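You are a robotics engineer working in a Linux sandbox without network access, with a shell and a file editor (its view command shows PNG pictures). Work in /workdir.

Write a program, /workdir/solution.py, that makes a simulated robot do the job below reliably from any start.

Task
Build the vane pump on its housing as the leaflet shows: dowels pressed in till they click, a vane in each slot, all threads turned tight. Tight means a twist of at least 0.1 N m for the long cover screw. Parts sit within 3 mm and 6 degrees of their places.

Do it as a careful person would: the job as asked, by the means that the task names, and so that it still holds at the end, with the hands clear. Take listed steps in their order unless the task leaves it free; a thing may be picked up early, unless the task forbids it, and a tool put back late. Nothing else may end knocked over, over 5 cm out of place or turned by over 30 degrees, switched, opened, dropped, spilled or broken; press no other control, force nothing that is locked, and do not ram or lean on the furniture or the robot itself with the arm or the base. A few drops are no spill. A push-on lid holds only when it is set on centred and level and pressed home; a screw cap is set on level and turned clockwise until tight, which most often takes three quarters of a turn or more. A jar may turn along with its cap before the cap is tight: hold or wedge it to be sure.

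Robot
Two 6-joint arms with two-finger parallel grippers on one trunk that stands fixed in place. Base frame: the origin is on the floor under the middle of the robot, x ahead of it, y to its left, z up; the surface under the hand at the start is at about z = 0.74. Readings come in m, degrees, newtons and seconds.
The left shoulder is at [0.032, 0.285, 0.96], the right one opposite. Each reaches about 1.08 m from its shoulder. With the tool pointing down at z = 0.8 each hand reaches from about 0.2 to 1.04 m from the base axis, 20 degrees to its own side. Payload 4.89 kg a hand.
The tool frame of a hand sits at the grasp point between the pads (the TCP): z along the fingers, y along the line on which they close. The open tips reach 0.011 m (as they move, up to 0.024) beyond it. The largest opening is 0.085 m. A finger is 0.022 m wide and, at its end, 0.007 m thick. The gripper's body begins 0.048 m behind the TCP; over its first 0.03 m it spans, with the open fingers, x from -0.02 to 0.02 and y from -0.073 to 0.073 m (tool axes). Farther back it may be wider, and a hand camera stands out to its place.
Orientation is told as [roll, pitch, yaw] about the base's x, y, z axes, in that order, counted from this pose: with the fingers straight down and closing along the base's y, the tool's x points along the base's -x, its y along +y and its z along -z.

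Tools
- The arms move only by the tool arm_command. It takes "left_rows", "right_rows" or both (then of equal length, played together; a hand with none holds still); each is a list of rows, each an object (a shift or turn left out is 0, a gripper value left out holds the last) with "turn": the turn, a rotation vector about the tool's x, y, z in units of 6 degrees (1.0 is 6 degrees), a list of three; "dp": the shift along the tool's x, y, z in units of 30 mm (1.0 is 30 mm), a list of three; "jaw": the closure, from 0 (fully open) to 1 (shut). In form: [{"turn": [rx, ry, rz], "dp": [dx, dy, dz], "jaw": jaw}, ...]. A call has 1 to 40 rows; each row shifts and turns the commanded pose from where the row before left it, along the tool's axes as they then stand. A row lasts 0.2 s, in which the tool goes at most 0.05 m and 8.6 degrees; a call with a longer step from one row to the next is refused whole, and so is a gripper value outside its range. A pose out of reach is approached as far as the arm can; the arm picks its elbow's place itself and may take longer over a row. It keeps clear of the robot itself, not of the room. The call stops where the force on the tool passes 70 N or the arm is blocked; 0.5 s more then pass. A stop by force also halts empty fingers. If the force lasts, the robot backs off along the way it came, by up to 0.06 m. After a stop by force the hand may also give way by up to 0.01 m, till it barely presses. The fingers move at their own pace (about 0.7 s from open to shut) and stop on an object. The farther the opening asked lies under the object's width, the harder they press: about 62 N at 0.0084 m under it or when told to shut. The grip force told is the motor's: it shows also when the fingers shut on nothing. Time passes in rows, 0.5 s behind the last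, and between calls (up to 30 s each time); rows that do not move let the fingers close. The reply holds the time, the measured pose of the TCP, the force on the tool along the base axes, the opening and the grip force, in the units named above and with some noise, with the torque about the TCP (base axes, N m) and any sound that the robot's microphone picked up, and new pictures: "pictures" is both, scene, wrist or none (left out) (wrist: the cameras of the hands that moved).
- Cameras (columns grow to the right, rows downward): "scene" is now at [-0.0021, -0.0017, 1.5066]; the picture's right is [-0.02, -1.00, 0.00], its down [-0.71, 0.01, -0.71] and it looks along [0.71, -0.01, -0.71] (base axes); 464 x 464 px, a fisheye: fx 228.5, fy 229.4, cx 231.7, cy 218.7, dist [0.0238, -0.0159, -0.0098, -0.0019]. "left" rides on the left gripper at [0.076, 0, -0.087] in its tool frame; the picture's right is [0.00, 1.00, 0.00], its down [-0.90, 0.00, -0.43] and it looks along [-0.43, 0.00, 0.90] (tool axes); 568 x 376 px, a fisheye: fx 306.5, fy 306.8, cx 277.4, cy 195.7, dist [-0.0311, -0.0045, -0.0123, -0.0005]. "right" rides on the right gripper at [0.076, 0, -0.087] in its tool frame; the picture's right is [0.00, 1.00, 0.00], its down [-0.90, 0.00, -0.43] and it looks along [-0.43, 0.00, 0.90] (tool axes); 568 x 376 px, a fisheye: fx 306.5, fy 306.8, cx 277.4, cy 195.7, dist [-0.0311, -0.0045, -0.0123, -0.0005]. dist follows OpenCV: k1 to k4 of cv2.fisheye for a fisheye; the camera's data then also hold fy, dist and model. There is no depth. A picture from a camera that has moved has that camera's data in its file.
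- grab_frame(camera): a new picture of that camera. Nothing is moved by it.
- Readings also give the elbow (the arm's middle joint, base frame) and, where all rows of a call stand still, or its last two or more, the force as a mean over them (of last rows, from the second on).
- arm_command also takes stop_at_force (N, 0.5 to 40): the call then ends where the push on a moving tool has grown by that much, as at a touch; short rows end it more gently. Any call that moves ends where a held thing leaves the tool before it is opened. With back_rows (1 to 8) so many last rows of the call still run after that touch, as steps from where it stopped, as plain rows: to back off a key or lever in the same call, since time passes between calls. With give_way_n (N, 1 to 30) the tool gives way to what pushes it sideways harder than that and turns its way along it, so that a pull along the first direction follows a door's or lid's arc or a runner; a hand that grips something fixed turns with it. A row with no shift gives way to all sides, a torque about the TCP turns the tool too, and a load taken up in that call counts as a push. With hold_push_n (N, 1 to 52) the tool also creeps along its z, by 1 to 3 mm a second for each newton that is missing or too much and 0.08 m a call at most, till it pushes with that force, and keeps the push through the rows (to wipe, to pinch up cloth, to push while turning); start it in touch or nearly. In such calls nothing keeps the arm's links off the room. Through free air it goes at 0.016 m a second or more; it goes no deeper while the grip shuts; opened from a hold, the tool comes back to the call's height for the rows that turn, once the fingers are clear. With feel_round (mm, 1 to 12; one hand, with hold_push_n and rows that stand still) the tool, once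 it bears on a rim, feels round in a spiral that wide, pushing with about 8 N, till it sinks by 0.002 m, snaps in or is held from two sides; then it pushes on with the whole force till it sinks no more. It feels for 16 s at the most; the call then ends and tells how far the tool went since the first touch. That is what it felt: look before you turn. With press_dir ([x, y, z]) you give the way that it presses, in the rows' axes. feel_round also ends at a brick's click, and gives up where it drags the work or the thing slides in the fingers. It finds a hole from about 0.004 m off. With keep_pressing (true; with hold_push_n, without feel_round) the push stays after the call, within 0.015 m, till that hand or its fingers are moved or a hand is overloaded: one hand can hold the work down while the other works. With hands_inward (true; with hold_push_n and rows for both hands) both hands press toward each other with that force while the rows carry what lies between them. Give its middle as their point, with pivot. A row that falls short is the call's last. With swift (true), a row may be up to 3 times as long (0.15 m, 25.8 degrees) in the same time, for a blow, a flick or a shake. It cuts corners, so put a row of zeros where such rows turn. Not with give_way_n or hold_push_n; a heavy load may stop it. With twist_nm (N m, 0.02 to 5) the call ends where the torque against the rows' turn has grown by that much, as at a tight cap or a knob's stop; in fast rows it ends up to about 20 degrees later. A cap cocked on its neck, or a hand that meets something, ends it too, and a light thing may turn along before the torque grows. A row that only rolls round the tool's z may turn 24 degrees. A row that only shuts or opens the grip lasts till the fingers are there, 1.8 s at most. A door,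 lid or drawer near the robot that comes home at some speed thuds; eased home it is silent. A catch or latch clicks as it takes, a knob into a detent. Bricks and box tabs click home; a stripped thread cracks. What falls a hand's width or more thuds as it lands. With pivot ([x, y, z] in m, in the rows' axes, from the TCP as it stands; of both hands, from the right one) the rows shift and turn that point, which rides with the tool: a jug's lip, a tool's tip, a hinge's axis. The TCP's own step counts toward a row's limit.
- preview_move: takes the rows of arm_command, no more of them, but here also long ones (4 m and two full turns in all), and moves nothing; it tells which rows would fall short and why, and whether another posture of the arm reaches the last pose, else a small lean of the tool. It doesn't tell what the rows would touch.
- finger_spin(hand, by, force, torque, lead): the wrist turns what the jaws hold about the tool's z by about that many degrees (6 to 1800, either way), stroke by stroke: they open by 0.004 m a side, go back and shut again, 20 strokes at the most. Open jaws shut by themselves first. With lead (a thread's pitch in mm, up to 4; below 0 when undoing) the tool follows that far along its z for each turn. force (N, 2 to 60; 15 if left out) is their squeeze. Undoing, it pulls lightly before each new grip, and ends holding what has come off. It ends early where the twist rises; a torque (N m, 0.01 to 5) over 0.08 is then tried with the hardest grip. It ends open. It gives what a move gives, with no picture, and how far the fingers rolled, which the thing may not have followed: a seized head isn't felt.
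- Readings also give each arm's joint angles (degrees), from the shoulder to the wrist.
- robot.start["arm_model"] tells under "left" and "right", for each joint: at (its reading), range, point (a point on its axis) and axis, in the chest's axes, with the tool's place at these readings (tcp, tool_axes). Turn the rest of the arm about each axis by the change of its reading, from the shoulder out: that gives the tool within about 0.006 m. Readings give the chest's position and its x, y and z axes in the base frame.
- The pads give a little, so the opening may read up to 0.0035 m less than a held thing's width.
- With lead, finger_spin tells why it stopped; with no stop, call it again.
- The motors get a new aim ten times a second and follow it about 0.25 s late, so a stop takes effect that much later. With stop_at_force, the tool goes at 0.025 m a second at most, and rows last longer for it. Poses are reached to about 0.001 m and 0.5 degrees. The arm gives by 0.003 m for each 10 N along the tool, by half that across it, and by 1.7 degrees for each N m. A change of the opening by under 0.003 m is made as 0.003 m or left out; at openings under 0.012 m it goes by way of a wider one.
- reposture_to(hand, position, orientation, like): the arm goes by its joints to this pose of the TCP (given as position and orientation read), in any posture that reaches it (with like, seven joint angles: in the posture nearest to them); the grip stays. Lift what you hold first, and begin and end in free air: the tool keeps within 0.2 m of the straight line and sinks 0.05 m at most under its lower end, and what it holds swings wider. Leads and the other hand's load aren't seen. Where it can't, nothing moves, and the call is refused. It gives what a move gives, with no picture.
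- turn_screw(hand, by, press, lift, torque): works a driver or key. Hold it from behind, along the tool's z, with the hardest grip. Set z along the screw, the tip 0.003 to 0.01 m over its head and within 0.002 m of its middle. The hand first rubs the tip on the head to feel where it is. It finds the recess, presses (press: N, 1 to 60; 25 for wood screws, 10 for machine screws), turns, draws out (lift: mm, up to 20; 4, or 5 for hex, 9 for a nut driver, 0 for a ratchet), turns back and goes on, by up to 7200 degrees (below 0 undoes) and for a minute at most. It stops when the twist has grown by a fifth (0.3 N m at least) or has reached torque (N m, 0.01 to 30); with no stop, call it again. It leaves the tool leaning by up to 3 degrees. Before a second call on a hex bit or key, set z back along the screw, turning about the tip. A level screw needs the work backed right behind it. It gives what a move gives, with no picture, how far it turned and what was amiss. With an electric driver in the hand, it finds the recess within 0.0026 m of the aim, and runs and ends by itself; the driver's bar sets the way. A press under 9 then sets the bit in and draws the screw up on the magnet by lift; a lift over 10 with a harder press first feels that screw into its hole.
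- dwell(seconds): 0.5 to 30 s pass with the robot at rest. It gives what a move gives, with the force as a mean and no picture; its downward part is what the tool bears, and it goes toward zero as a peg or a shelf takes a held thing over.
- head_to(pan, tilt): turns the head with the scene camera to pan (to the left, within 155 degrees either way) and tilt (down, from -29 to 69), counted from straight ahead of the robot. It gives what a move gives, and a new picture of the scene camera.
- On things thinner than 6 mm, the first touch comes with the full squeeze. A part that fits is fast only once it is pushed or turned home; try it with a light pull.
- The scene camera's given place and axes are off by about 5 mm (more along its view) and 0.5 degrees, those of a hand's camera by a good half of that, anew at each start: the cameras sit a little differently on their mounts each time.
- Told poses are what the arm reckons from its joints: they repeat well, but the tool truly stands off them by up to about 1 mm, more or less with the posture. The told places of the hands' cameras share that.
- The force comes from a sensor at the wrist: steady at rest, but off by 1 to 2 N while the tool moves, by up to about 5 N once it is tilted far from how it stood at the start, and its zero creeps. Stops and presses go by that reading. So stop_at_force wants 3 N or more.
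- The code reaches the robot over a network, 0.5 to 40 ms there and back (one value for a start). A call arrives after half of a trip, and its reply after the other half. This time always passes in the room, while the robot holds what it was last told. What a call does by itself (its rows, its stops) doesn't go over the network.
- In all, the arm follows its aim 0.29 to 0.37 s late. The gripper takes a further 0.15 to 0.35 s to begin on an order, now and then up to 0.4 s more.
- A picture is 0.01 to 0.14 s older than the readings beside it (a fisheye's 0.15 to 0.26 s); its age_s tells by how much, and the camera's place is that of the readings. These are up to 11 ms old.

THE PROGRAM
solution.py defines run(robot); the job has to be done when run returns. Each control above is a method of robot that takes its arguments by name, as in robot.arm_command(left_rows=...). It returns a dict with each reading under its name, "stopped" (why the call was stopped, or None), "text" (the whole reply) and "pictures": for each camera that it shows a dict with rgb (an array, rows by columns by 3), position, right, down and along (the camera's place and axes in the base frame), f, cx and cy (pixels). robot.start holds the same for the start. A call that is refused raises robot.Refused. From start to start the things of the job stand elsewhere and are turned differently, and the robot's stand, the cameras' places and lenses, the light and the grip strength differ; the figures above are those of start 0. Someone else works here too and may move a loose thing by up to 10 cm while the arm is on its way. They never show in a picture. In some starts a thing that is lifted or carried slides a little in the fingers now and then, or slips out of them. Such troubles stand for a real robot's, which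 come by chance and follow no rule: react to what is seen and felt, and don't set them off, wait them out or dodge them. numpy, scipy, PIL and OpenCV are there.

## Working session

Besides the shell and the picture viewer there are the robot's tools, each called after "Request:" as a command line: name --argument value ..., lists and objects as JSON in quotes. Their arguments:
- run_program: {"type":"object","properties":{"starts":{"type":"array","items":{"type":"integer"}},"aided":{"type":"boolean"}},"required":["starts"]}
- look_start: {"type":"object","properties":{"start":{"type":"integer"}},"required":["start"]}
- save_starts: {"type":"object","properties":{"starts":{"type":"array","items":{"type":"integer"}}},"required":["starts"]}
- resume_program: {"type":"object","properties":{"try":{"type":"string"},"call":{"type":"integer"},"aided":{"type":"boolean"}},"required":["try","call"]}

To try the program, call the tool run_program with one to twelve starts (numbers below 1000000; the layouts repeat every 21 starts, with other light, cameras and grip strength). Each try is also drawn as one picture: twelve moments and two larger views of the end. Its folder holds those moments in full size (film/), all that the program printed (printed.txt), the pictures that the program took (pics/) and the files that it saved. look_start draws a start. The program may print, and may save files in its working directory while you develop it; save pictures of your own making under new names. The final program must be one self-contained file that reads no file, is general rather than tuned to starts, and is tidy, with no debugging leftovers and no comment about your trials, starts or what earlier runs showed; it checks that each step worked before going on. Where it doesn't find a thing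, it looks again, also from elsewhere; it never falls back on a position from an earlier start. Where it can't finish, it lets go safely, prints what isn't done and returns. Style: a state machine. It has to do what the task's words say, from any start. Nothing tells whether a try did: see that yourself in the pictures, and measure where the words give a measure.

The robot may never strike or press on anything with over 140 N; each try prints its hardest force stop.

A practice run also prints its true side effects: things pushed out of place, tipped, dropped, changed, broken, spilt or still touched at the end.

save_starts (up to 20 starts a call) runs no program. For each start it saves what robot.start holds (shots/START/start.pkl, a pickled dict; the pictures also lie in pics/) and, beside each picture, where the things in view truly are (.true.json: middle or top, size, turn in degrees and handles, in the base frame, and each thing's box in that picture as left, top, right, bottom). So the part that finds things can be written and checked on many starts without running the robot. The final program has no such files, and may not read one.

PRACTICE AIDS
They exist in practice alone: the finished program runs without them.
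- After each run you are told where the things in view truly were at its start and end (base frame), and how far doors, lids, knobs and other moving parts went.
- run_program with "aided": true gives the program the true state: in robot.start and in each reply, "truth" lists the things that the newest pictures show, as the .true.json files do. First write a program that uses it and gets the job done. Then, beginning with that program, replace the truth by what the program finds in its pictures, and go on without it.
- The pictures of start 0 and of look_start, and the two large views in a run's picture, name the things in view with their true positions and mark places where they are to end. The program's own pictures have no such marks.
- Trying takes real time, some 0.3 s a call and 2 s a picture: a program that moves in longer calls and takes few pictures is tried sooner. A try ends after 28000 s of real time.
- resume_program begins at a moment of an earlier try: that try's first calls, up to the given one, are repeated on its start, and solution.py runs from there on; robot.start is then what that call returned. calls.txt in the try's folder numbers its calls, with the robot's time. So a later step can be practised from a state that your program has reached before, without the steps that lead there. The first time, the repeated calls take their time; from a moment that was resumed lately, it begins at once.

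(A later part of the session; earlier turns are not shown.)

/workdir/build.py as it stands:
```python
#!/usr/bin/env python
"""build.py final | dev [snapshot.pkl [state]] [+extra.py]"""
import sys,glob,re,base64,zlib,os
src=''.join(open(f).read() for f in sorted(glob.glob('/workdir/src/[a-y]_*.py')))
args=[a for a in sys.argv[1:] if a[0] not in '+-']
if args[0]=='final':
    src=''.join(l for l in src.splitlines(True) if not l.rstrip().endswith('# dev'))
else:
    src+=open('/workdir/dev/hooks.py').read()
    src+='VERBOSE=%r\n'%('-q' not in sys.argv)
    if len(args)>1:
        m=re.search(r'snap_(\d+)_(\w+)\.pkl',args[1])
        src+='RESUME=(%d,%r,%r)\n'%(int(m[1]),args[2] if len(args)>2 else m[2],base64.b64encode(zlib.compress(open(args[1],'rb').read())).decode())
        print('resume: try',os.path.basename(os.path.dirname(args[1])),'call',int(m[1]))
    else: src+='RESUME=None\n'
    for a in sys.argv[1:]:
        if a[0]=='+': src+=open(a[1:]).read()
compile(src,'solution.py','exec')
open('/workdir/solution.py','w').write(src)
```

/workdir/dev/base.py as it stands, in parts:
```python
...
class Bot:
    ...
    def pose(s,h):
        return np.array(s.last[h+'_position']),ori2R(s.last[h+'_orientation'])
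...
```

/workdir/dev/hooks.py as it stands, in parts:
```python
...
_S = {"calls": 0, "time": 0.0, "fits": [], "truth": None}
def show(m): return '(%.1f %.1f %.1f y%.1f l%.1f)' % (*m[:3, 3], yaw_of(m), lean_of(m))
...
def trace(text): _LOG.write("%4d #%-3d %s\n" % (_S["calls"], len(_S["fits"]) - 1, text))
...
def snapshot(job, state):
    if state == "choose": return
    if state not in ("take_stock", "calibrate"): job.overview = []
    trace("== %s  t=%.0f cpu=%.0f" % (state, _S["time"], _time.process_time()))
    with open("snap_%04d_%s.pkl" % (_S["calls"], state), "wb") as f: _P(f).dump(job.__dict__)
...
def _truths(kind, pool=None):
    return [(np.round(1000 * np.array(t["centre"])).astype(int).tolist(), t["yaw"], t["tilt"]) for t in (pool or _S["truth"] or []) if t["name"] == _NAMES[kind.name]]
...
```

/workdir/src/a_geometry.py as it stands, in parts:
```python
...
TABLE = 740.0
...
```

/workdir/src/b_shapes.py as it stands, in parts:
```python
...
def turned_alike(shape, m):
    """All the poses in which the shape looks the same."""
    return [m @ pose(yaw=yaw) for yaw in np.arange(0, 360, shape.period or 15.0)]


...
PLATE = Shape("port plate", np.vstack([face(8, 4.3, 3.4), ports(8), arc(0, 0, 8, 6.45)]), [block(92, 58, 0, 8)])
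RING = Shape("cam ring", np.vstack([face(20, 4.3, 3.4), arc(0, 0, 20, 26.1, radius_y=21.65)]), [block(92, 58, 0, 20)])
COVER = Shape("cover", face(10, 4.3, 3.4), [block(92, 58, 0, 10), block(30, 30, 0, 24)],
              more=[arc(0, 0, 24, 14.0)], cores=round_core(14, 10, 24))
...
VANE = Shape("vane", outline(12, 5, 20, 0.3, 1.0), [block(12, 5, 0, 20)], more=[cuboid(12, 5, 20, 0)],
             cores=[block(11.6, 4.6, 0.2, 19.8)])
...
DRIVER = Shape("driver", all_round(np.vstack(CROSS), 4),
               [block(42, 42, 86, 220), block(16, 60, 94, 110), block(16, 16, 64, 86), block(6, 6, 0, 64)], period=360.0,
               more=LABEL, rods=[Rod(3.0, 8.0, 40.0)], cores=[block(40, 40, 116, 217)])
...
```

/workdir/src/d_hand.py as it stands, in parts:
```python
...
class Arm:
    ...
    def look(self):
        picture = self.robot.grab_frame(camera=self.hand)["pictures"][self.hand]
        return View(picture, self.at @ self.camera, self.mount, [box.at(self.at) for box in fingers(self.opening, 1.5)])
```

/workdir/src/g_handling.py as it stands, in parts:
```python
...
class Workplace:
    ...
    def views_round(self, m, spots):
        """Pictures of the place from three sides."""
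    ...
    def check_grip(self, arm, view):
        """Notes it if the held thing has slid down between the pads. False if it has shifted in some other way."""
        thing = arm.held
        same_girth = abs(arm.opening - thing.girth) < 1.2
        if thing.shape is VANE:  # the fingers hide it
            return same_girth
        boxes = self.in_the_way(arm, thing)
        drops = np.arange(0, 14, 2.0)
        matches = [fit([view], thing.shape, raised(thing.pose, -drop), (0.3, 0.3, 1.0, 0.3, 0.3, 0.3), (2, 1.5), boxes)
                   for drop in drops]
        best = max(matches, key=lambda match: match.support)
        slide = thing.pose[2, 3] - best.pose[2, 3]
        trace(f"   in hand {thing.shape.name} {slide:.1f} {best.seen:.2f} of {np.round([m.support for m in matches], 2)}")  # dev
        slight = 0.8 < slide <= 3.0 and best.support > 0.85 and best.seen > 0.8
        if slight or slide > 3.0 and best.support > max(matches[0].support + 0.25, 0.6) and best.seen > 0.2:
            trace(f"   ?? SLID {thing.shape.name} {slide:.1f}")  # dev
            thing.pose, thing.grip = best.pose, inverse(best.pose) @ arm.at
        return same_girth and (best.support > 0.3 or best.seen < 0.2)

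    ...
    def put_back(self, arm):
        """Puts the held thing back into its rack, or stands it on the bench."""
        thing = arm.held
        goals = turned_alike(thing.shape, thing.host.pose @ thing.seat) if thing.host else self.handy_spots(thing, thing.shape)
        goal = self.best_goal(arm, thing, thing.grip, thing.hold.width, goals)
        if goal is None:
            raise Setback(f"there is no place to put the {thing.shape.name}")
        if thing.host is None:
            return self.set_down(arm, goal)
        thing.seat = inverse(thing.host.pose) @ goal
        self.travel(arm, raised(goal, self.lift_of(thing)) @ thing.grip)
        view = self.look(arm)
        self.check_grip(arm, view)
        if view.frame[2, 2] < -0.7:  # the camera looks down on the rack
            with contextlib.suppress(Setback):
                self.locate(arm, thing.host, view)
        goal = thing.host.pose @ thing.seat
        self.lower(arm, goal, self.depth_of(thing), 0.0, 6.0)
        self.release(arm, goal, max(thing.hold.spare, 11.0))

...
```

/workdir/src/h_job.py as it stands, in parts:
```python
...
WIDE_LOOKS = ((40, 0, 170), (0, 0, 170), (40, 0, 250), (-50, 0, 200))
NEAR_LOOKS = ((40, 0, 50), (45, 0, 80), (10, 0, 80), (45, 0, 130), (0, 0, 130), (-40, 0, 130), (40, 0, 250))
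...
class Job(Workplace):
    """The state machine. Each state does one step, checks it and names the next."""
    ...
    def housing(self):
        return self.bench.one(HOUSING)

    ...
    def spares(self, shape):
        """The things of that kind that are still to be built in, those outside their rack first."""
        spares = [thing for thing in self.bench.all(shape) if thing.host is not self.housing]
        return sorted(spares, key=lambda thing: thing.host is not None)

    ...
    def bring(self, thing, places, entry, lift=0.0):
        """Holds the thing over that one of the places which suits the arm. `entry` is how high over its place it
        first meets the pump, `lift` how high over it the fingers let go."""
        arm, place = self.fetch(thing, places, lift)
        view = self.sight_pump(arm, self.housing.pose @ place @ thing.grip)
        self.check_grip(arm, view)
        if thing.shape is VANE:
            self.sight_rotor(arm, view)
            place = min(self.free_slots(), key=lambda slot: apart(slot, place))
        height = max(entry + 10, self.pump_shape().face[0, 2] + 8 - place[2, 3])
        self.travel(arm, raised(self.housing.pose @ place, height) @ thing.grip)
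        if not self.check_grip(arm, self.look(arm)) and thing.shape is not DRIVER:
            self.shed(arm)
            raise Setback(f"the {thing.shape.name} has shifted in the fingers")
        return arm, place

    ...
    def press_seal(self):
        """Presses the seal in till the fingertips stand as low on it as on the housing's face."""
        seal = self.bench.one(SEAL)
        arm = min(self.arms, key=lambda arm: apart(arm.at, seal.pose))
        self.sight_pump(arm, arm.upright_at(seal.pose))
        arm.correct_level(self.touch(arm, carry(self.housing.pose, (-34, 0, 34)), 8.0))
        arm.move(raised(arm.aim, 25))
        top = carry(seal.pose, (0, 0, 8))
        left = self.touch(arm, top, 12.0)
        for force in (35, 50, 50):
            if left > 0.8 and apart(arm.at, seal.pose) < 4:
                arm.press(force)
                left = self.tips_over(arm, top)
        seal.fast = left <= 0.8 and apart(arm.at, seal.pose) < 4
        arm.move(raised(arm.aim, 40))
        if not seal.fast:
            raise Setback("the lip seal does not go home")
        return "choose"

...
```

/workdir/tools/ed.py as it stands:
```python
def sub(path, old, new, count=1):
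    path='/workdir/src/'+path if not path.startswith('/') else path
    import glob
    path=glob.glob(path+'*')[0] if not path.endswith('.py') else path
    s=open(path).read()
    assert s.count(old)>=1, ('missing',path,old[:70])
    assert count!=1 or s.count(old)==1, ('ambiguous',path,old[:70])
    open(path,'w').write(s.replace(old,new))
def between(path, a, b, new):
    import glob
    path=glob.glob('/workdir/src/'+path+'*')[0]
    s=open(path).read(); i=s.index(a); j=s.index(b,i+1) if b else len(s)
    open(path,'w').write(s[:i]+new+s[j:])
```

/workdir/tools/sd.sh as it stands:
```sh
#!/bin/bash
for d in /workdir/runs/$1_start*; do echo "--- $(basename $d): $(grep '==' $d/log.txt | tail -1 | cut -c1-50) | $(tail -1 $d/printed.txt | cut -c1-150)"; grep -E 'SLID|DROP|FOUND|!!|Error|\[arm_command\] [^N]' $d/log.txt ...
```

```bash
cd /workdir; cat dev/x9.py; cat dev/s1.py; cat tools/lib.py tools/vw.py; sed -n '1,59p' src/c_vision.py | grep -n 'def \|class '; grep -n 'def \|^class ' src/a_geometry.py
```

```text
# drop practice in whole runs: CHANCE = {kind: probability per lift}
import random as _random
_rng = _random.Random()
_grasp = Workplace.grasp
def _gr(self, thing, plan):
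    _S["fuse"] = None
    if not thing.shape.tilt and not getattr(thing, "was_dropped", 0) and _S.get("drops", 0) < MOST_DROPS and _rng.random() < CHANCE.get(thing.shape, 0):
        _S["fuse"] = _rng.randint(*FUSE)
    return _grasp(self, thing, plan)
Workplace.grasp = _gr
_play = Arm.play
def _pl(self, way, opening=None, **options):
    if self.held and _S.get("fuse") is not None:
        k = _S["fuse"]
        if k >= len(way): _S["fuse"] = max(k - len(way) - 2, 0)
        else:
            _S["fuse"] = None; _S["drops"] = _S.get("drops", 0) + 1; self.held.was_dropped = 1; rows = []
            for m in (way + way[-1:] * 4)[:k + 3]:
                step = step_between(self.aim, m); rows.append({"dp": (step[:3] / 30).tolist(), "turn": (step[3:] / 6).tolist()}); self.aim = m
            rows[k]["jaw"] = float(1 - (self.held.hold.width + 6) / FULL_OPENING)
            trace(f"-- DROP {self.held.shape.name} row {k} of {len(way)}")
            r = self.robot.arm_command(**{f"{self.hand}_rows": rows}); r[f"{self.hand}_gripper_force"] = 0.0; r["stopped"] = "dropped"
            return self.take_note(r)
    return _play(self, way, opening, **options)
Arm.play = _pl
_S["most"] = 1500
_grasp2 = Workplace.grasp
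def _gr2(self, thing, plan):
    s = min(6.0, plan.hold.ceiling - plan.hold.floor - 2.5) if not thing.shape.tilt and _rng.random() < SLIDES.get(thing.shape, 0) else 0
    if s: trace(f"-- SLIDE {thing.shape.name} {s}"); plan = replace(plan, grip=raised(plan.grip, s))
    _grasp2(self, thing, plan)
    if s: thing.grip = raised(thing.grip, -s)
Workplace.grasp = _gr2
STOP_AFTER=1
import glob,pickle,time,sys
trace=lambda *a,**k: None
_src=''.join(open(f).read() for f in sorted(glob.glob('/workdir/src/[a-y]_*.py')))
exec(compile(_src,'lib','exec'),globals())
CAM_IN_TOOL=np.eye(4); CAM_IN_TOOL[:3,:3]=np.array([[0,1,0],[-.9043,0,-.427],[-.427,0,.9043]]).T; CAM_IN_TOOL[:3,3]=76,0,-87
def loadview(f,mount=None,opening=85.2):
    r=pickle.load(open(f,'rb')); p=list(r['pictures'].values())[0]
    v=View(p,told_place(p),np.zeros(6) if mount is None else mount,[])
    v.tool=v.told@inverse(CAM_IN_TOOL); v.screens=[b.at(v.tool) for b in fingers(opening,2.0)]
    v.truth=r.get('truth'); return v
def overlay(v,items,S=2,crop=None,flip=True):
    im=cv2.resize(v.rgb.clip(0,255).astype(np.uint8)[:,:,::-1],None,fx=S,fy=S,interpolation=cv2.INTER_CUBIC)
    allq=[]
    for shape,m in items:
        P=carry(m,shape.seen_from(carry(inverse(m),v.frame[:3,3]))[:,:3]); ok=v.sees(P,[c.at(m) for c in shape.cores]); q=v.pixels(P); allq.append(q)
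        for p,o in zip(q,ok):
            if np.abs(p).max()<2000: cv2.circle(im,tuple(np.round(((p+.5)*S-.5)*16).astype(int)),13,(0,0,255) if o else (255,0,255),-1,cv2.LINE_AA,4)
    if crop:
        c=np.vstack(allq).mean(0)*S; w,h=crop
        x0=int(np.clip(c[0]-w/2,0,im.shape[1]-w)); y0=int(np.clip(c[1]-h/2,0,im.shape[0]-h)); im=im[y0:y0+h,x0:x0+w]
    return im[::-1,::-1].copy() if flip else im
def tile(ims,cols,out):
    ims=list(ims)
    while len(ims)%cols: ims.append(ims[0]*0)
    cv2.imwrite(out,np.vstack([np.hstack(ims[i:i+cols]) for i in range(0,len(ims),cols)]))
def show(m): return '(%.1f %.1f %.1f y%.1f l%.1f)'%(*m[:3,3],yaw_of(m),lean_of(m))

def loadjob(f):
    G=globals(); SH={v.name+('%.0f/%.0f'%(v.tilt,v.height) if v.tilt else ''):v for v in G.values() if isinstance(v,Shape)}
    class U(pickle.Unpickler):
        def persistent_load(s,p): return {"S":lambda:SH.get(p[1:],STAND),"R":lambda:None,"C":lambda:G[p[1:]],"D":lambda:None}[p[0]]()
    j=Job.__new__(Job); j.__dict__.update(U(open(f,'rb')).load()); return j
from lies import *
def views_of(run,calls,j):
    d=glob.glob('/workdir/runs/%s*'%run)[0]
    cs=[int(l.split()[0]) for l in open(d+'/calls.txt') if 'grab_frame' in l]
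    fs=[f for f in sorted(glob.glob(d+'/pics/*.png')) if '/000_' not in f]; cs=cs[-len(fs):]; out=[]
    for c,f in zip(cs,fs):
        if calls[0]<=c<=calls[1]:
            p=json.load(open(f[:-4]+'.json')); p['rgb']=cv2.imread(f)[:,:,::-1].copy(); p['dist']=np.array(p['dist'])
            arm=j.arms['right' in f]; told=raised(told_place(p),-arm.level); tool=told@inverse(arm.camera)
            out.append(View(p,told,arm.mount,[b.at(tool) for b in fingers(85.2,1.5)]))
    return out
def say(r,n=4): print("; ".join(f"{s.tilt:.0f}/{s.height:.0f} ({m.pose[0,3]:.0f} {m.pose[1,3]:.0f} {m.pose[2,3]:.0f} y{yaw_of(m.pose):.0f}) {m.support:.2f}/{m.score:.2f}" for m,s in r[:n]))
5:def told_place(picture):
12:class View:
15:    def __init__(self, picture, told, mount, screens):
25:    def frame(self):
28:    def screened(self, boxes):
33:    def unshaded(self):
39:    def pixels(self, points, frame=None):
47:    def sees(self, points, boxes=(), border=6):
57:    def colours(self, uv):
21:class Setback(Exception):
27:def pose(x=0.0, y=0.0, z=0.0, yaw=0.0, pitch=0.0, roll=0.0):
37:def inverse(m):
44:def carry(m, points):
48:def shifted(m, shift):
54:def raised(m, height):
58:def nudged(m, step):
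66:def step_between(a, b):
72:def wrapped(angle, period=360.0):
76:def yaw_of(m):
80:def lean_of(m):
84:def apart(a, b):
89:def size(vector):
94:class Box:
99:    def spanning(xs, ys, zs):
103:    def at(self, m):
106:    def grown(self, margin):
109:    def hides(self, eye, points, margin=0.0):
120:    def distance(self, points):
125:    def lattice(self, spacing):
130:def block(length, width, bottom, top, x=0.0, y=0.0):
```

```bash
cd /workdir; for f in runs/0*/log.txt; do grep -q -- '-- DROP' $f && continue; awk -v F=$(dirname $f | cut -c6-) '/gripped/{g=$1; w=$4" "$5} /held thing left/{match($0,/row [0-9]+/); printf "%s %s +%d %s; ", F, w, $1-g, substr($0,RSTART,RLENGTH); l=$1} /has left the fingers/{ if ($1!=l) printf "%s %s +%d end; ", F, w, $1-g}' $f; done | sed 's/opening//g; s/_start/_/g' | fold -w 200
```

```text
031_2 housing  +1 row 5; 031_7 dowel  +2 row 10; 033_1 rotor  +2 row 5; 033_17 vane  +1 row 6; 033_9 rotor  +1 row 7; 034_9 lip seal +59 row 1; 034_9 lip seal +63 end; 041_18 dowel  +4 end; 041_18 dow
el  +5 row 4; 041_18 dowel  +5 row 4; 041_18 toppled dowel +2 row 14; 043_33 cam ring +2 row 10; 043_37 vane  +1 row 5; 045_24 lip seal +2 row 4; 049_25 dowel  +2 row 8; 049_25 dowel  +2 row 7; 049_28
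 rotor  +2 row 4; 049_28 vane  +1 row 7; 049_35 vane  +2 row 5; 049_35 toppled vane +3 row 7; 049_38 dowel  +2 row 11; 049_38 vane  +2 row 4; 049_38 vane  +1 row 5; 049_38 toppled vane +3 row 9; 051_2
0 housing  +2 row 5; 053_42 vane  +1 row 6; 053_42 vane  +2 row 4; 053_47 cam ring +2 row 5; 
```

```bash
cd /workdir; cp -r src src_old4; python - <<'EOF'
import sys; sys.path.insert(0,'tools')
from ed import *
sub('g_','''        """Notes it if the held thing has slid down between the pads. False if it has shifted in some other way."""
        thing = arm.held
        same_girth = abs(arm.opening - thing.girth) < 1.2
        if thing.shape is VANE:  # the fingers hide it
            return same_girth
''','''        """Notes it if the held thing has slid down between the pads. False if it does not show where it should."""
        thing = arm.held
        if thing.shape is VANE:  # the fingers hide it
            return True
''')
sub('g_','return same_girth and (best.support > 0.3 or best.seen < 0.2)','return best.support > 0.3 or best.seen < 0.2')
sub('h_','''        self.check_grip(arm, view)
        if thing.shape is VANE:''','''        shows = self.check_grip(arm, view)
        if thing.shape is VANE:''')
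sub('h_','''        if not self.check_grip(arm, self.look(arm)) and thing.shape is not DRIVER:
''','''        shows |= self.check_grip(arm, self.look(arm))
        if thing.shape is not DRIVER and (not shows or abs(arm.opening - thing.girth) > 1.2):
''')
sub('h_','for force in (35, 50, 50):','for force in (20, 30, 40, 50, 52):')
EOF
cat > dev/y1.py <<'EOF'
# drops plate, ring and cover on their way to the pump and saves views of them
def _rain(self):
    global CHANCE
    for shape, h in ((PLATE, 34.0), (RING, 42.0), (COVER, 62.0)):
        thing = self.spares(shape)[0]; CHANCE = {shape: 1}
        try: self.bring(thing, turned_alike(shape, pose(0, 0, h)), 36.0)
        except Setback as e: trace(str(e))
        if any(a.held for a in self.arms): break
        views = self.views_round(pose(*thing.pose[:2, 3], TABLE + shape.height), WIDE_LOOKS)
        ts = _truths(shape, _seen)
        trace(f"RAIN {shape.name} from {show(thing.pose)} pump {show(self.housing.pose)} lands {ts[:1]}")
        if ts:
            c = pose(*ts[0][0]); a = _S["calls"]
            self.views_round(c, NEAR_LOOKS)
            snapshot(self, "rain")
    return "done"
Job.rain = _rain
MOST_DROPS=5; CHANCE={}; SLIDES={}; FUSE=(8,17)
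EOF
ls runs/053_start4{4,5,7,8,9}/snap*set_plate*; ./build.py dev runs/053_start44/snap_*_set_plate.pkl rain +dev/x9.py +dev/y1.py -q
```

```text
runs/053_start44/snap_0160_set_plate.pkl
runs/053_start45/snap_0166_set_plate.pkl
runs/053_start47/snap_0209_set_plate.pkl
runs/053_start48/snap_0178_set_plate.pkl
runs/053_start49/snap_0159_set_plate.pkl
resume: try 053_start44 call 160
```

```bash
cd /workdir; echo 'Job.set_plate = _rain' >> dev/y1.py; ./build.py dev +dev/x9.py +dev/y1.py -q
```

```text
(no output)
```

Request:
run_program --starts '[2,3,6,8,11,13]' --aided true

```text
start 2: the program ran to its end; ended at 458 s after 251 calls; force stops 0; side effects: none; picture: runs/054_start2/film.png
truly, at the start (base frame, m): vane pump housing middle [0.736, 0.171, 0.757], turned -129.0 degrees; lip seal middle [0.932, 0.435, 0.744], turned -51.0 degrees; bronze port plate middle [0.749, 0.419, 0.744], turned -26.0 degrees; cam ring middle [0.91, 0.226, 0.75], turned 51.0 degrees; slotted rotor middle [0.805, 0.308, 0.765], turned 17.0 degrees; carbon vane middle [0.84, -0.03, 0.754], turned 0.0 degrees; carbon vane middle [0.84, -0.07, 0.754], turned 0.0 degrees; carbon vane middle [0.84, -0.11, 0.754], turned 0.0 degrees; carbon vane middle [0.88, -0.03, 0.754], turned 0.0 degrees; carbon vane middle [0.88, -0.07, 0.754], turned 0.0 degrees; carbon vane middle [0.88, -0.11, 0.754], turned 0.0 degrees; vane pump cover middle [0.683, -0.135, 0.752], turned -85.0 degrees; stepped dowel middle [0.87, 0.408, 0.776], turned -90.0 degrees; stepped dowel middle [0.87, 0.374, 0.776], turned -90.0 degrees; long cover screw middle [0.87, -0.18, 0.768], turned -90.0 degrees; long cover screw middle [0.87, -0.22, 0.768], turned -90.0 degrees
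truly, at the end (base frame, m): vane pump housing middle [0.69, 0.02, 0.757], turned 89.0 degrees; lip seal middle [0.69, 0.02, 0.77], turned -62.0 degrees; bronze port plate middle [0.663, 0.219, 0.744], turned 61.0 degrees; cam ring middle [0.883, 0.191, 0.75], turned 40.0 degrees; slotted rotor middle [0.805, 0.308, 0.765], turned 17.0 degrees; carbon vane middle [0.84, -0.03, 0.754], turned 0.0 degrees; carbon vane middle [0.84, -0.07, 0.754], turned 0.0 degrees; carbon vane middle [0.84, -0.11, 0.754], turned 0.0 degrees; carbon vane middle [0.88, -0.03, 0.754], turned 0.0 degrees; carbon vane middle [0.88, -0.07, 0.754], turned 0.0 degrees; carbon vane middle [0.88, -0.11, 0.754], turned 0.0 degrees; vane pump cover middle [0.684, -0.134, 0.752], turned -84.0 degrees; stepped dowel middle [0.674, -0.014, 0.787], turned -122.0 degrees; long cover screw middle [0.87, -0.18, 0.768], turned -90.0 degrees; long cover screw middle [0.87, -0.22, 0.768], turned -90.0 degrees; electric cross screwdriver shaft middle [0.85, -0.32, 0.795], turned to 0.0 degrees (shut 0.0, open 360.0)
truly, parts that move: way bar (green end pushed in: it drives in; red: o slides from -5 (shut) to 5 (open) mm: 5 at the start, 5 to 5 on the way, 5 at the end; electric cross screwdriver shaft turns from 0 (shut) to 360 (open) degrees: 0 at the start, 0 to 0 on the way, 0 at the end

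start 3: the program ran to its end; ended at 423 s after 237 calls; force stops 0; side effects: none; picture: runs/054_start3/film.png
truly, at the start (base frame, m): vane pump housing middle [0.809, 0.035, 0.757], turned 125.0 degrees; lip seal middle [0.947, 0.083, 0.744], turned 124.0 degrees; bronze port plate middle [0.942, 0.229, 0.744], turned 95.0 degrees; cam ring middle [0.675, 0.291, 0.75], turned 22.0 degrees; slotted rotor middle [0.71, 0.17, 0.765], turned 32.0 degrees; carbon vane middle [0.84, -0.08, 0.754], turned 0.0 degrees; carbon vane middle [0.84, -0.12, 0.754], turned 0.0 degrees; carbon vane middle [0.84, -0.16, 0.754], turned 0.0 degrees; carbon vane middle [0.88, -0.12, 0.754], turned 0.0 degrees; carbon vane middle [0.88, -0.16, 0.754], turned 0.0 degrees; vane pump cover middle [0.685, -0.141, 0.752], turned -23.0 degrees; stepped dowel middle [0.87, 0.358, 0.776], turned -90.0 degrees; stepped dowel middle [0.87, 0.324, 0.776], turned -90.0 degrees; long cover screw middle [0.87, -0.23, 0.768], turned -90.0 degrees; long cover screw middle [0.87, -0.27, 0.768], turned -90.0 degrees; electric cross screwdriver middle [0.85, -0.371, 0.899], turned 0.0 degrees
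truly, at the end (base frame, m): vane pump housing middle [0.691, 0.011, 0.757], turned 88.0 degrees; lip seal middle [0.691, 0.011, 0.77], turned 125.0 degrees; bronze port plate middle [0.839, 0.118, 0.744], turned 94.0 degrees; cam ring middle [0.743, 0.18, 0.77], turned 22.0 degrees; carbon vane middle [0.84, -0.08, 0.754], turned 0.0 degrees; carbon vane middle [0.84, -0.12, 0.754], turned 0.0 degrees; carbon vane middle [0.84, -0.16, 0.754], turned 0.0 degrees; carbon vane middle [0.88, -0.08, 0.754], turned 0.0 degrees; carbon vane middle [0.88, -0.12, 0.754], turned 0.0 degrees; carbon vane middle [0.88, -0.16, 0.754], turned 0.0 degrees; vane pump cover middle [0.688, -0.103, 0.752], turned -50.0 degrees; stepped dowel middle [0.674, -0.023, 0.787], turned -122.0 degrees; stepped dowel middle [0.708, 0.044, 0.787], turned -122.0 degrees; electric cross screwdriver middle [0.85, -0.371, 0.899], turned 0.0 degrees
truly, parts that move: way bar (green end pushed in: it drives in; red: o slides from -5 (shut) to 5 (open) mm: 5 at the start, 5 to 5 on the way, 5 at the end; electric cross screwdriver shaft turns from 0 (shut) to 360 (open) degrees: 0 at the start, 0 to 0 on the way, 0 at the end

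start 6: the program ran to its end; ended at 511 s after 270 calls; force stops 0; side effects: none; picture: runs/054_start6/film.png
truly, at the start (base frame, m): vane pump housing middle [0.847, -0.048, 0.757], turned 14.0 degrees; lip seal middle [0.719, -0.013, 0.744], turned -121.0 degrees; bronze port plate middle [0.896, 0.134, 0.744], turned 105.0 degrees; cam ring middle [0.743, 0.234, 0.75], turned -98.0 degrees; slotted rotor middle [0.814, 0.076, 0.765], turned 11.0 degrees; carbon vane middle [0.89, -0.13, 0.754], turned 0.0 degrees; carbon vane middle [0.89, -0.17, 0.754], turned 0.0 degrees; carbon vane middle [0.89, -0.21, 0.754], turned 0.0 degrees; carbon vane middle [0.93, -0.13, 0.754], turned 0.0 degrees; carbon vane middle [0.93, -0.17, 0.754], turned 0.0 degrees; carbon vane middle [0.93, -0.21, 0.754], turned 0.0 degrees; vane pump cover middle [0.822, -0.321, 0.752], turned -178.0 degrees; stepped dowel middle [0.92, 0.308, 0.776], turned -90.0 degrees; stepped dowel middle [0.92, 0.274, 0.776], turned -90.0 degrees; long cover screw middle [0.92, -0.28, 0.768], turned -90.0 degrees; long cover screw middle [0.92, -0.32, 0.768], turned -90.0 degrees
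truly, at the end (base frame, m): vane pump housing middle [0.71, -0.1, 0.757], turned 88.0 degrees; bronze port plate middle [0.857, 0.07, 0.744], turned 75.0 degrees; cam ring middle [0.8, 0.068, 0.759], turned -50.0 degrees; slotted rotor middle [0.798, 0.066, 0.76], turned 4.0 degrees; carbon vane middle [0.89, -0.13, 0.754], turned 0.0 degrees; carbon vane middle [0.89, -0.17, 0.754], turned 0.0 degrees; carbon vane middle [0.89, -0.21, 0.754], turned 0.0 degrees; carbon vane middle [0.93, -0.13, 0.754], turned 0.0 degrees; carbon vane middle [0.93, -0.17, 0.754], turned 0.0 degrees; carbon vane middle [0.93, -0.21, 0.754], turned 0.0 degrees; vane pump cover middle [0.816, -0.318, 0.752], turned -180.0 degrees; stepped dowel middle [0.693, -0.133, 0.787], turned -140.0 degrees; long cover screw middle [0.92, -0.32, 0.768], turned -90.0 degrees; electric cross screwdriver shaft middle [0.9, -0.42, 0.795], turned to 0.0 degrees (shut 0.0, open 360.0); electric cross screwdriver middle [0.9, -0.421, 0.899], turned 0.0 degrees
truly, parts that move: way bar (green end pushed in: it drives in; red: o slides from -5 (shut) to 5 (open) mm: 5 at the start, 5 to 5 on the way, 5 at the end; electric cross screwdriver shaft turns from 0 (shut) to 360 (open) degrees: 0 at the start, 0 to 0 on the way, 0 at the end
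set_seal: the lip seal is not where it was

start 8: the program ran to its end; ended at 437 s after 241 calls; force stops 1, the hardest at 70 N; side effects: none; picture: runs/054_start8/film.png
truly, at the start (base frame, m): vane pump housing middle [0.742, -0.148, 0.757], turned -7.0 degrees; lip seal middle [0.724, 0.215, 0.744], turned -97.0 degrees; bronze port plate middle [0.897, 0.125, 0.744], turned 113.0 degrees; cam ring middle [0.921, -0.04, 0.75], turned 58.0 degrees; slotted rotor middle [0.743, 0.15, 0.765], turned 85.0 degrees; carbon vane middle [0.84, -0.22, 0.754], turned 0.0 degrees; carbon vane middle [0.84, -0.26, 0.754], turned 0.0 degrees; carbon vane middle [0.88, -0.26, 0.754], turned 0.0 degrees; vane pump cover middle [0.947, -0.184, 0.752], turned 63.0 degrees; stepped dowel middle [0.87, 0.258, 0.776], turned -90.0 degrees; stepped dowel middle [0.87, 0.224, 0.776], turned -90.0 degrees; long cover screw middle [0.87, -0.33, 0.768], turned -90.0 degrees; long cover screw middle [0.87, -0.37, 0.768], turned -90.0 degrees; electric cross screwdriver middle [0.85, -0.471, 0.899], turned 0.0 degrees; way bar (green end pushed in: it drives in; red: o middle [0.85, -0.476, 0.848], slid to 0.005 (shut -0.005, open 0.005); electric cross screwdriver shaft middle [0.85, -0.47, 0.795], turned to 0.0 degrees (shut 0.0, open 360.0)
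truly, at the end (base frame, m): vane pump housing middle [0.692, -0.049, 0.757], turned 87.0 degrees; lip seal middle [0.692, -0.049, 0.77], turned -126.0 degrees; bronze port plate middle [0.946, 0.14, 0.744], turned 113.0 degrees; cam ring middle [0.723, -0.014, 0.777], turned 82.0 degrees; slotted rotor middle [0.743, 0.15, 0.765], turned 85.0 degrees; carbon vane middle [0.84, -0.18, 0.754], turned 0.0 degrees; carbon vane middle [0.84, -0.22, 0.754], turned 0.0 degrees; carbon vane middle [0.84, -0.26, 0.754], turned 0.0 degrees; carbon vane middle [0.88, -0.18, 0.754], turned 0.0 degrees; carbon vane middle [0.88, -0.22, 0.754], turned 0.0 degrees; carbon vane middle [0.88, -0.26, 0.754], turned 0.0 degrees; vane pump cover middle [0.87, -0.128, 0.758], turned 56.0 degrees; stepped dowel middle [0.712, -0.015, 0.788], turned -96.0 degrees; stepped dowel middle [0.674, -0.082, 0.787], turned -107.0 degrees; vane pump leaflet middle [1.137, -0.029, 0.873], turned -85.0 degrees
truly, parts that move: way bar (green end pushed in: it drives in; red: o slides from -5 (shut) to 5 (open) mm: 5 at the start, 5 to 5 on the way, 5 at the end; electric cross screwdriver shaft turns from 0 (shut) to 360 (open) degrees: 0 at the start, 0 to 0 on the way, 0 at the end

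start 11: the program ran to its end; ended at 473 s after 263 calls; force stops 0; side effects: none; picture: runs/054_start11/film.png
truly, at the start (base frame, m): vane pump housing middle [0.731, -0.108, 0.757], turned -117.0 degrees; lip seal middle [0.792, 0.333, 0.744], turned -141.0 degrees; bronze port plate middle [1.009, 0.376, 0.744], turned 129.0 degrees; cam ring middle [0.857, 0.079, 0.75], turned 14.0 degrees; slotted rotor middle [0.673, 0.081, 0.765], turned 91.0 degrees; carbon vane middle [0.84, -0.18, 0.754], turned 0.0 degrees; carbon vane middle [0.84, -0.22, 0.754], turned 0.0 degrees; carbon vane middle [0.84, -0.26, 0.754], turned 0.0 degrees; carbon vane middle [0.88, -0.22, 0.754], turned 0.0 degrees; carbon vane middle [0.88, -0.26, 0.754], turned 0.0 degrees; vane pump cover middle [0.697, -0.27, 0.752], turned -5.0 degrees; stepped dowel middle [0.87, 0.258, 0.776], turned -90.0 degrees; stepped dowel middle [0.87, 0.224, 0.776], turned -90.0 degrees; long cover screw middle [0.87, -0.33, 0.768], turned -90.0 degrees; long cover screw middle [0.87, -0.37, 0.768], turned -90.0 degrees; electric cross screwdriver middle [0.85, -0.471, 0.899], turned 0.0 degrees
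truly, at the end (base frame, m): vane pump housing middle [0.692, -0.06, 0.757], turned -91.0 degrees; lip seal middle [0.692, -0.06, 0.77], turned -169.0 degrees; bronze port plate middle [0.839, 0.134, 0.757], turned 111.0 degrees; cam ring middle [0.857, 0.079, 0.75], turned 14.0 degrees; slotted rotor middle [0.673, 0.081, 0.765], turned 91.0 degrees; carbon vane middle [0.84, -0.18, 0.754], turned 0.0 degrees; carbon vane middle [0.84, -0.22, 0.754], turned 0.0 degrees; carbon vane middle [0.84, -0.26, 0.754], turned 0.0 degrees; carbon vane middle [0.88, -0.18, 0.754], turned 0.0 degrees; carbon vane middle [0.88, -0.22, 0.754], turned 0.0 degrees; carbon vane middle [0.88, -0.26, 0.754], turned 0.0 degrees; vane pump cover middle [0.776, -0.143, 0.752], turned -25.0 degrees; stepped dowel middle [0.675, -0.094, 0.787], turned -105.0 degrees; vane pump leaflet middle [1.1, -0.145, 0.873], turned -101.0 degrees
truly, parts that move: way bar (green end pushed in: it drives in; red: o slides from -5 (shut) to 5 (open) mm: 5 at the start, 5 to 5 on the way, 5 at the end

start 13: the program ran to its end; ended at 503 s after 275 calls; force stops 0; side effects: none; picture: runs/054_start13/film.png
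truly, at the start (base frame, m): vane pump housing middle [0.867, 0.086, 0.757], turned 19.0 degrees; lip seal middle [0.971, 0.268, 0.744], turned -131.0 degrees; bronze port plate middle [0.77, 0.242, 0.744], turned -76.0 degrees; cam ring middle [0.683, -0.036, 0.75], turned 62.0 degrees; slotted rotor middle [0.787, 0.39, 0.765], turned -170.0 degrees; carbon vane middle [0.84, -0.08, 0.754], turned 0.0 degrees; carbon vane middle [0.84, -0.12, 0.754], turned 0.0 degrees; carbon vane middle [0.84, -0.16, 0.754], turned 0.0 degrees; carbon vane middle [0.88, -0.08, 0.754], turned 0.0 degrees; carbon vane middle [0.88, -0.12, 0.754], turned 0.0 degrees; carbon vane middle [0.88, -0.16, 0.754], turned 0.0 degrees; vane pump cover middle [0.747, -0.206, 0.752], turned 148.0 degrees; stepped dowel middle [0.87, 0.358, 0.776], turned -90.0 degrees; stepped dowel middle [0.87, 0.324, 0.776], turned -90.0 degrees; long cover screw middle [0.87, -0.23, 0.768], turned -90.0 degrees; long cover screw middle [0.87, -0.27, 0.768], turned -90.0 degrees
truly, at the end (base frame, m): vane pump housing middle [0.661, 0.091, 0.757], turned -90.0 degrees; bronze port plate middle [0.76, 0.222, 0.744], turned -80.0 degrees; cam ring middle [0.664, 0.303, 0.75], turned 149.0 degrees; slotted rotor middle [0.787, 0.39, 0.765], turned -170.0 degrees; carbon vane middle [0.84, -0.08, 0.754], turned 0.0 degrees; carbon vane middle [0.84, -0.16, 0.754], turned 0.0 degrees; carbon vane middle [0.88, -0.16, 0.754], turned 0.0 degrees; vane pump cover middle [0.748, -0.201, 0.752], turned 144.0 degrees; stepped dowel middle [0.645, 0.057, 0.787], turned -125.0 degrees; long cover screw middle [0.87, -0.23, 0.768], turned -90.0 degrees; long cover screw middle [0.87, -0.27, 0.768], turned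 -90.0 degrees
truly, parts that move: way bar (green end pushed in: it drives in; red: o slides from -5 (shut) to 5 (open) mm: 5 at the start, 5 to 5 on the way, 5 at the end; electric cross screwdriver shaft turns from 0 (shut) to 360 (open) degrees: 0 at the start, 0 to 0 on the way, 0 at the end
```

```bash
cd /workdir; for d in runs/054_*; do echo $(basename $d); grep -E 'DROP|RAIN' $d/log.txt | sed -E 's/ #-?[0-9]+ +/ /; s/ y[-0-9.]+ l[0-9.]+//g; s/\.[0-9]//g' | cut -c1-140; done; awk '/== press_seal/{f=1;next} /==/{f=0} f' runs/054_start8/log.txt | cut -c1-120; grep -h 'passed its limit' runs/054_start8/log.txt | cut -c1-100
python - <<'EOF'
import glob,cv2,numpy as np,re
ims=[]
for d in sorted(glob.glob('runs/054_*')):
    calls=[int(l.split()[0]) for l in open(d+'/calls.txt') if 'grab_frame' in l]
    fs=[f for f in sorted(glob.glob(d+'/pics/*.png')) if '/000_' not in f]; calls=calls[-len(fs):]
    for l in open(d+'/log.txt'):
        m=re.match(r' *(\d+) .*RAIN (.*) from.*lands \[\(\[.*\], (.*), (.*)\)\]',l)
        if m and float(m[4])>2:
            i=next(k for k,c in enumerate(calls) if c>int(m[1]))+1
            im=cv2.imread(fs[i])[40:376,110:460][::-1,::-1].copy(); cv2.putText(im,f'{d[14:]} {m[2]} {m[4]}',(3,14),0,.5,(0,255,255)); ims.append(im)
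while len(ims)%3: ims.append(ims[0]*0)
cv2.imwrite('view/a.png',np.vstack([np.hstack(ims[i:i+3]) for i in range(0,len(ims),3)]))
EOF
```

```text
054_start11
 204 -- DROP port plate row 7 of 18
 211 RAIN port plate from (796 69 867) pump (691 -60 740) lands [([839, 134, 757], 111, 16)]
 231 RAIN cam ring from (856 79 740) pump (691 -60 740) lands [([857, 79, 750], 14, 0)]
 250 -- DROP cover row 6 of 17
 257 RAIN cover from (693 -96 860) pump (691 -60 740) lands [([776, -143, 752], -25, 180)]
054_start13
 216 -- DROP port plate row 0 of 10
 223 RAIN port plate from (722 151 835) pump (661 91 740) lands [([760, 222, 744], -80, 0)]
 239 -- DROP cam ring row 8 of 9
 247 RAIN cam ring from (661 151 898) pump (661 91 740) lands [([664, 303, 750], 149, 0)]
 262 -- DROP cover row 0 of 21
 269 RAIN cover from (733 -147 804) pump (661 91 740) lands [([748, -201, 752], 144, 0)]
054_start2
 194 -- DROP port plate row 8 of 15
 202 RAIN port plate from (693 -1 892) pump (690 20 740) lands [([663, 219, 744], 61, 0)]
 217 -- DROP cam ring row 2 of 24
 224 RAIN cam ring from (857 162 812) pump (690 20 740) lands [([883, 191, 750], 40, 0)]
 245 RAIN cover from (682 -135 785) pump (690 20 740) lands [([684, -134, 752], -84, 0)]
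054_start3
 183 -- DROP port plate row 3 of 13
 190 RAIN port plate from (790 61 855) pump (691 10 740) lands [([839, 118, 744], 94, 0)]
 203 -- DROP cam ring row 5 of 20
 210 RAIN cam ring from (681 130 838) pump (691 10 740) lands [([743, 180, 770], 22, 59)]
 223 -- DROP cover row 3 of 13
 231 RAIN cover from (687 -87 855) pump (691 10 740) lands [([688, -103, 752], -50, 0)]
054_start6
 212 -- DROP port plate row 2 of 13
 220 RAIN port plate from (801 -12 843) pump (709 -99 740) lands [([857, 70, 744], 75, 0)]
 235 -- DROP cam ring row 8 of 28
 242 RAIN cam ring from (727 60 835) pump (709 -99 740) lands [([800, 68, 759], -50, 11)]
 257 -- DROP cover row 0 of 16
 264 RAIN cover from (796 -256 811) pump (709 -99 740) lands [([816, -318, 752], -180, 0)]
054_start8
 192 RAIN port plate from (897 125 740) pump (690 -49 740) lands [([946, 140, 744], 113, 0)]
 207 -- DROP cam ring row 5 of 10
 214 RAIN cam ring from (692 -14 906) pump (690 -49 740) lands [([723, -14, 777], 82, 35)]
 228 -- DROP cover row 1 of 12
 235 RAIN cover from (834 -104 838) pump (690 -49 740) lands [([870, -128, 758], 56, 8)]
  99 #47     pump [-0.32  0.8  -2.56] sup 0.88 seen 0.96
 101 #47     settle 0 miss 0.33 [ 0.33  0.02  0.4   0.1  -0.   -0.06]
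 102 #47     tips over [-0.39 -0.04 -0.1 ] [-0.9  0.8  0.9]
 105 #47     settle 0 miss 0.49 [-0.45  0.25  0.3   0.1  -0.   -0.04]
 106 #47     tips over [-0.41  0.38  5.7 ] [0.  0.1 0.7]
 108 #47     tips over [-0.38  0.51 -0.2 ] [0.2 0.  2.5]
 141 #64        [arm_command] stopped in row 4 (left hand): the force on the tool passed its limit a
```

View /workdir/view/a.png

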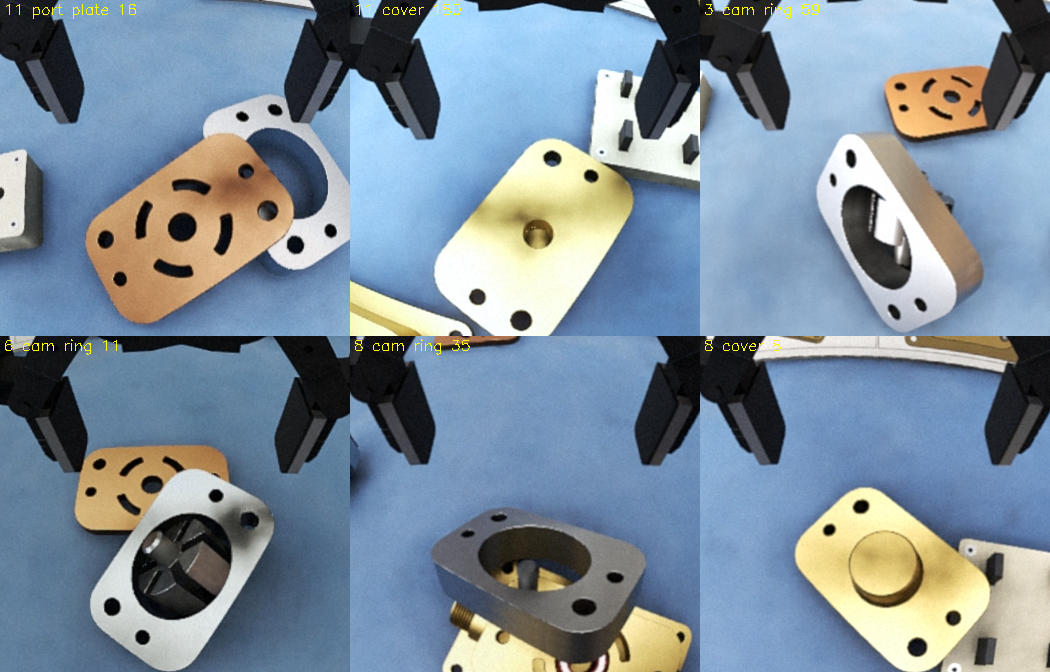

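```bash
cd /workdir; sed -n '12,56p' src/c_vision.py; sed -n '76,92p' src/a_geometry.py; awk '$1>=132 && $1<=150' runs/054_start8/log.txt | cut -c1-150; cat tools/lies.py | head -30
```

```text
class View:
    """One picture of a hand camera. `mount` corrects the camera's told place; `screens` are boxes in its way."""

    def __init__(self, picture, told, mount, screens):
        self.rgb = picture["rgb"].astype(np.float32)
        self.told = told
        self.focal = np.array([picture["f"], picture["fy"]])
        self.centre = np.array([picture["cx"], picture["cy"]])
        self.dist = picture["dist"]
        self.mount = mount
        self.screens = screens

    @property
    def frame(self):
        return nudged(self.told, self.mount)

    def screened(self, boxes):
        view = copy.copy(self)
        view.screens = self.screens + boxes
        return view

    def unshaded(self):
        """The view with hues alone, in which neither shadows nor highlights make edges."""
        view = copy.copy(self)
        view.rgb = 700 * self.rgb / (self.rgb.sum(-1, keepdims=True) + 20)
        return view

    def pixels(self, points, frame=None):
        q = carry(inverse(self.frame if frame is None else frame), points)
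        off_axis = np.hypot(q[..., 0], q[..., 1]) + 1e-9
        t = np.minimum(np.arctan2(off_axis, q[..., 2]), 1.3)
        k, t2 = self.dist, t * t
        bent = t * (1 + t2 * (k[0] + t2 * (k[1] + t2 * (k[2] + t2 * k[3]))))
        return q[..., :2] * (bent / off_axis)[..., None] * self.focal + self.centre

    def sees(self, points, boxes=(), border=6):
        uv = self.pixels(points)
        height, width = self.rgb.shape[:2]
        seen = (uv > border).all(-1) & (uv[..., 0] < width - border) & (uv[..., 1] < height - border)
        seen &= np.linalg.norm((uv - self.centre) / self.focal, axis=-1) < 0.93
        eye = self.frame[:3, 3]
        for box in itertools.chain(self.screens, boxes):
            seen &= ~box.hides(eye, points)
        return seen

def yaw_of(m):
    return float(np.degrees(np.arctan2(m[1, 0], m[0, 0])))


def lean_of(m):
    return float(np.degrees(np.arccos(min(abs(m[2, 2]), 1.0))))


def apart(a, b):
    """How far two poses lie from each other, seen from above."""
    return float(np.hypot(*(a[:2, 3] - b[:2, 3])))


def size(vector):
    return float(np.linalg.norm(vector))


 133 #64     settle 0 miss 0.56 [-0.17  0.45  0.6  -0.1  -0.2  -0.  ]
 134 #64     tips over [0.66 0.11 5.1 ] [0.  0.1 0. ]
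 135 #64        push [ 0.2 -0.2 -0.1] [-0.1  0.3  5.2]
 136 #64        push [ 0.1 -0.9 -0.5] [ 0.   0.1 10.2]
 137 #64        push [ 0.2 -0.9 -0.5] [-0.7 -0.3 15.7]
 138 #64        push [ 0.7 -0.2 -0.1] [-0.3 -1.  23. ]
 139 #64        push [ 0.7 -0.2 -1.3] [-1.1 -0.9 26.2]
 140 #64        push [ 0.4 -1.1 -1.5] [-1.  -2.2 31.3]
 141 #64        [arm_command] stopped in row 4 (left hand): the force on the tool passed its limit at 70 N (the readings are from after the stop); the
 143 #64  == set_dowel  t=271 cpu=27
 143 #64     plan left take (870.1 257.8 792.6 y-10.0 l0.0) put (708.8 -15.8 807.6 y-27.9 l0.0)
 145 #65     locate dowel rack (870.0 270.0 740.3 y90.0 l0.0) moved [0.22 0.14 0.03] sup 1.00 seen 0.96
 147 #66     locate dowel (870.3 257.7 753.0 y90.0 l0.0) moved [-0.24 -0.3   0.  ] sup 1.00 seen 0.86
 150 #66     settle 2 miss 0.70 [ 0.61  0.06  0.58  0.1   0.2  -0.27]
"""lies.py run:n ... : reruns likely_lies, overlays the best"""
from dbg import *
KINDS={s.name:s for s in (ROTOR,SEAL,DOWEL,VANE,SCREW,PLATE,RING,COVER,DRIVER)}
def loadlies(run,n):
    run=os.path.basename(glob.glob('/workdir/runs/%s*'%run)[0])
    d=pickle.load(open('/workdir/runs/%s/lies_%02d.pkl'%(run,int(n)),'rb'))
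    vs=[View(getpic(run,v['told']),v['told'],v['mount'],[Box(*b) for b in v['screens']]) for v in d['views']]
    j=loadjob([f for f in sorted(glob.glob('/workdir/runs/%s/snap_*find_stray.pkl'%run)) if (kk:=[t for t in loadjob(f).bench.things if t.strayed]) and kk[0].shape.upright.name==d['kind']][0])
    return vs,KINDS[d['kind']],d['xs'],d['ys'],[Box(*b) for b in d['boxes']],d['truth'],j.bench
def draw(v,sh,m,W=250,label=''):
    E=edges_at(m,sh.seen_from(carry(inverse(m),v.frame[:3,3]))); E=E[v.sees(E[:,:3],[c.at(m) for c in sh.cores])]
    q=v.pixels(E[:,:3]); c=v.pixels(carry(m,(0,0,sh.height/2)))
    S=float(np.clip(W/1.5/max(np.ptp(q,axis=0).max(),10),1,7)) if len(q) else 3
    M=np.array([[S,0,W/2-S*c[0]],[0,S,W/2-S*c[1]]]); im=cv2.warpAffine((255*(v.rgb.clip(0,255)/255)**0.75).astype(np.uint8)[:,:,::-1],M,(W,W),flags=cv2.INTER_CUBIC)
    if len(q):
        uv,n,f=v.trace(E,2.5); ok=f&(np.abs(((uv-q)*n).sum(1))<1.6)
        for p,o in zip(q,ok): cv2.circle(im,tuple(np.round((M[:,:2]@p+M[:,2])*16).astype(int)),14,(0,255,0) if o else (0,0,255),-1,cv2.LINE_AA,4)
    cv2.putText(im,label,(3,12),0,.4,(0,255,255)); return im
if __name__=='__main__':
    ims=[]
    for a in sys.argv[1:]:
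        vs,kind,xs,ys,boxes,truth,bench=loadlies(*a.split(':')); t=time.time()
        bench.boxes=lambda: boxes
        if 200<np.ptp(xs)<300: xs,ys=xs+np.array([-90,90]),ys+np.array([-90,90])
        r=likely_lies(vs,kind,xs,ys,bench)
        print(a,'%.1fs'%(time.time()-t),"; ".join(f"{s.tilt:.0f}/{s.height:.0f} ({m.pose[0,3]:.0f} {m.pose[1,3]:.0f} {m.pose[2,3]:.0f} y{yaw_of(m.pose):.0f}) {m.support:.2f}/{m.score:.2f}" for m,s in r[:4]),[t for t in truth if t[2]>3])
        if r: ims+=[draw(v,r[0][1],r[0][0].pose,label=a) for v in vs[:3]]
    tile(ims,min(6,len(ims)),'/workdir/view/a.png')
```

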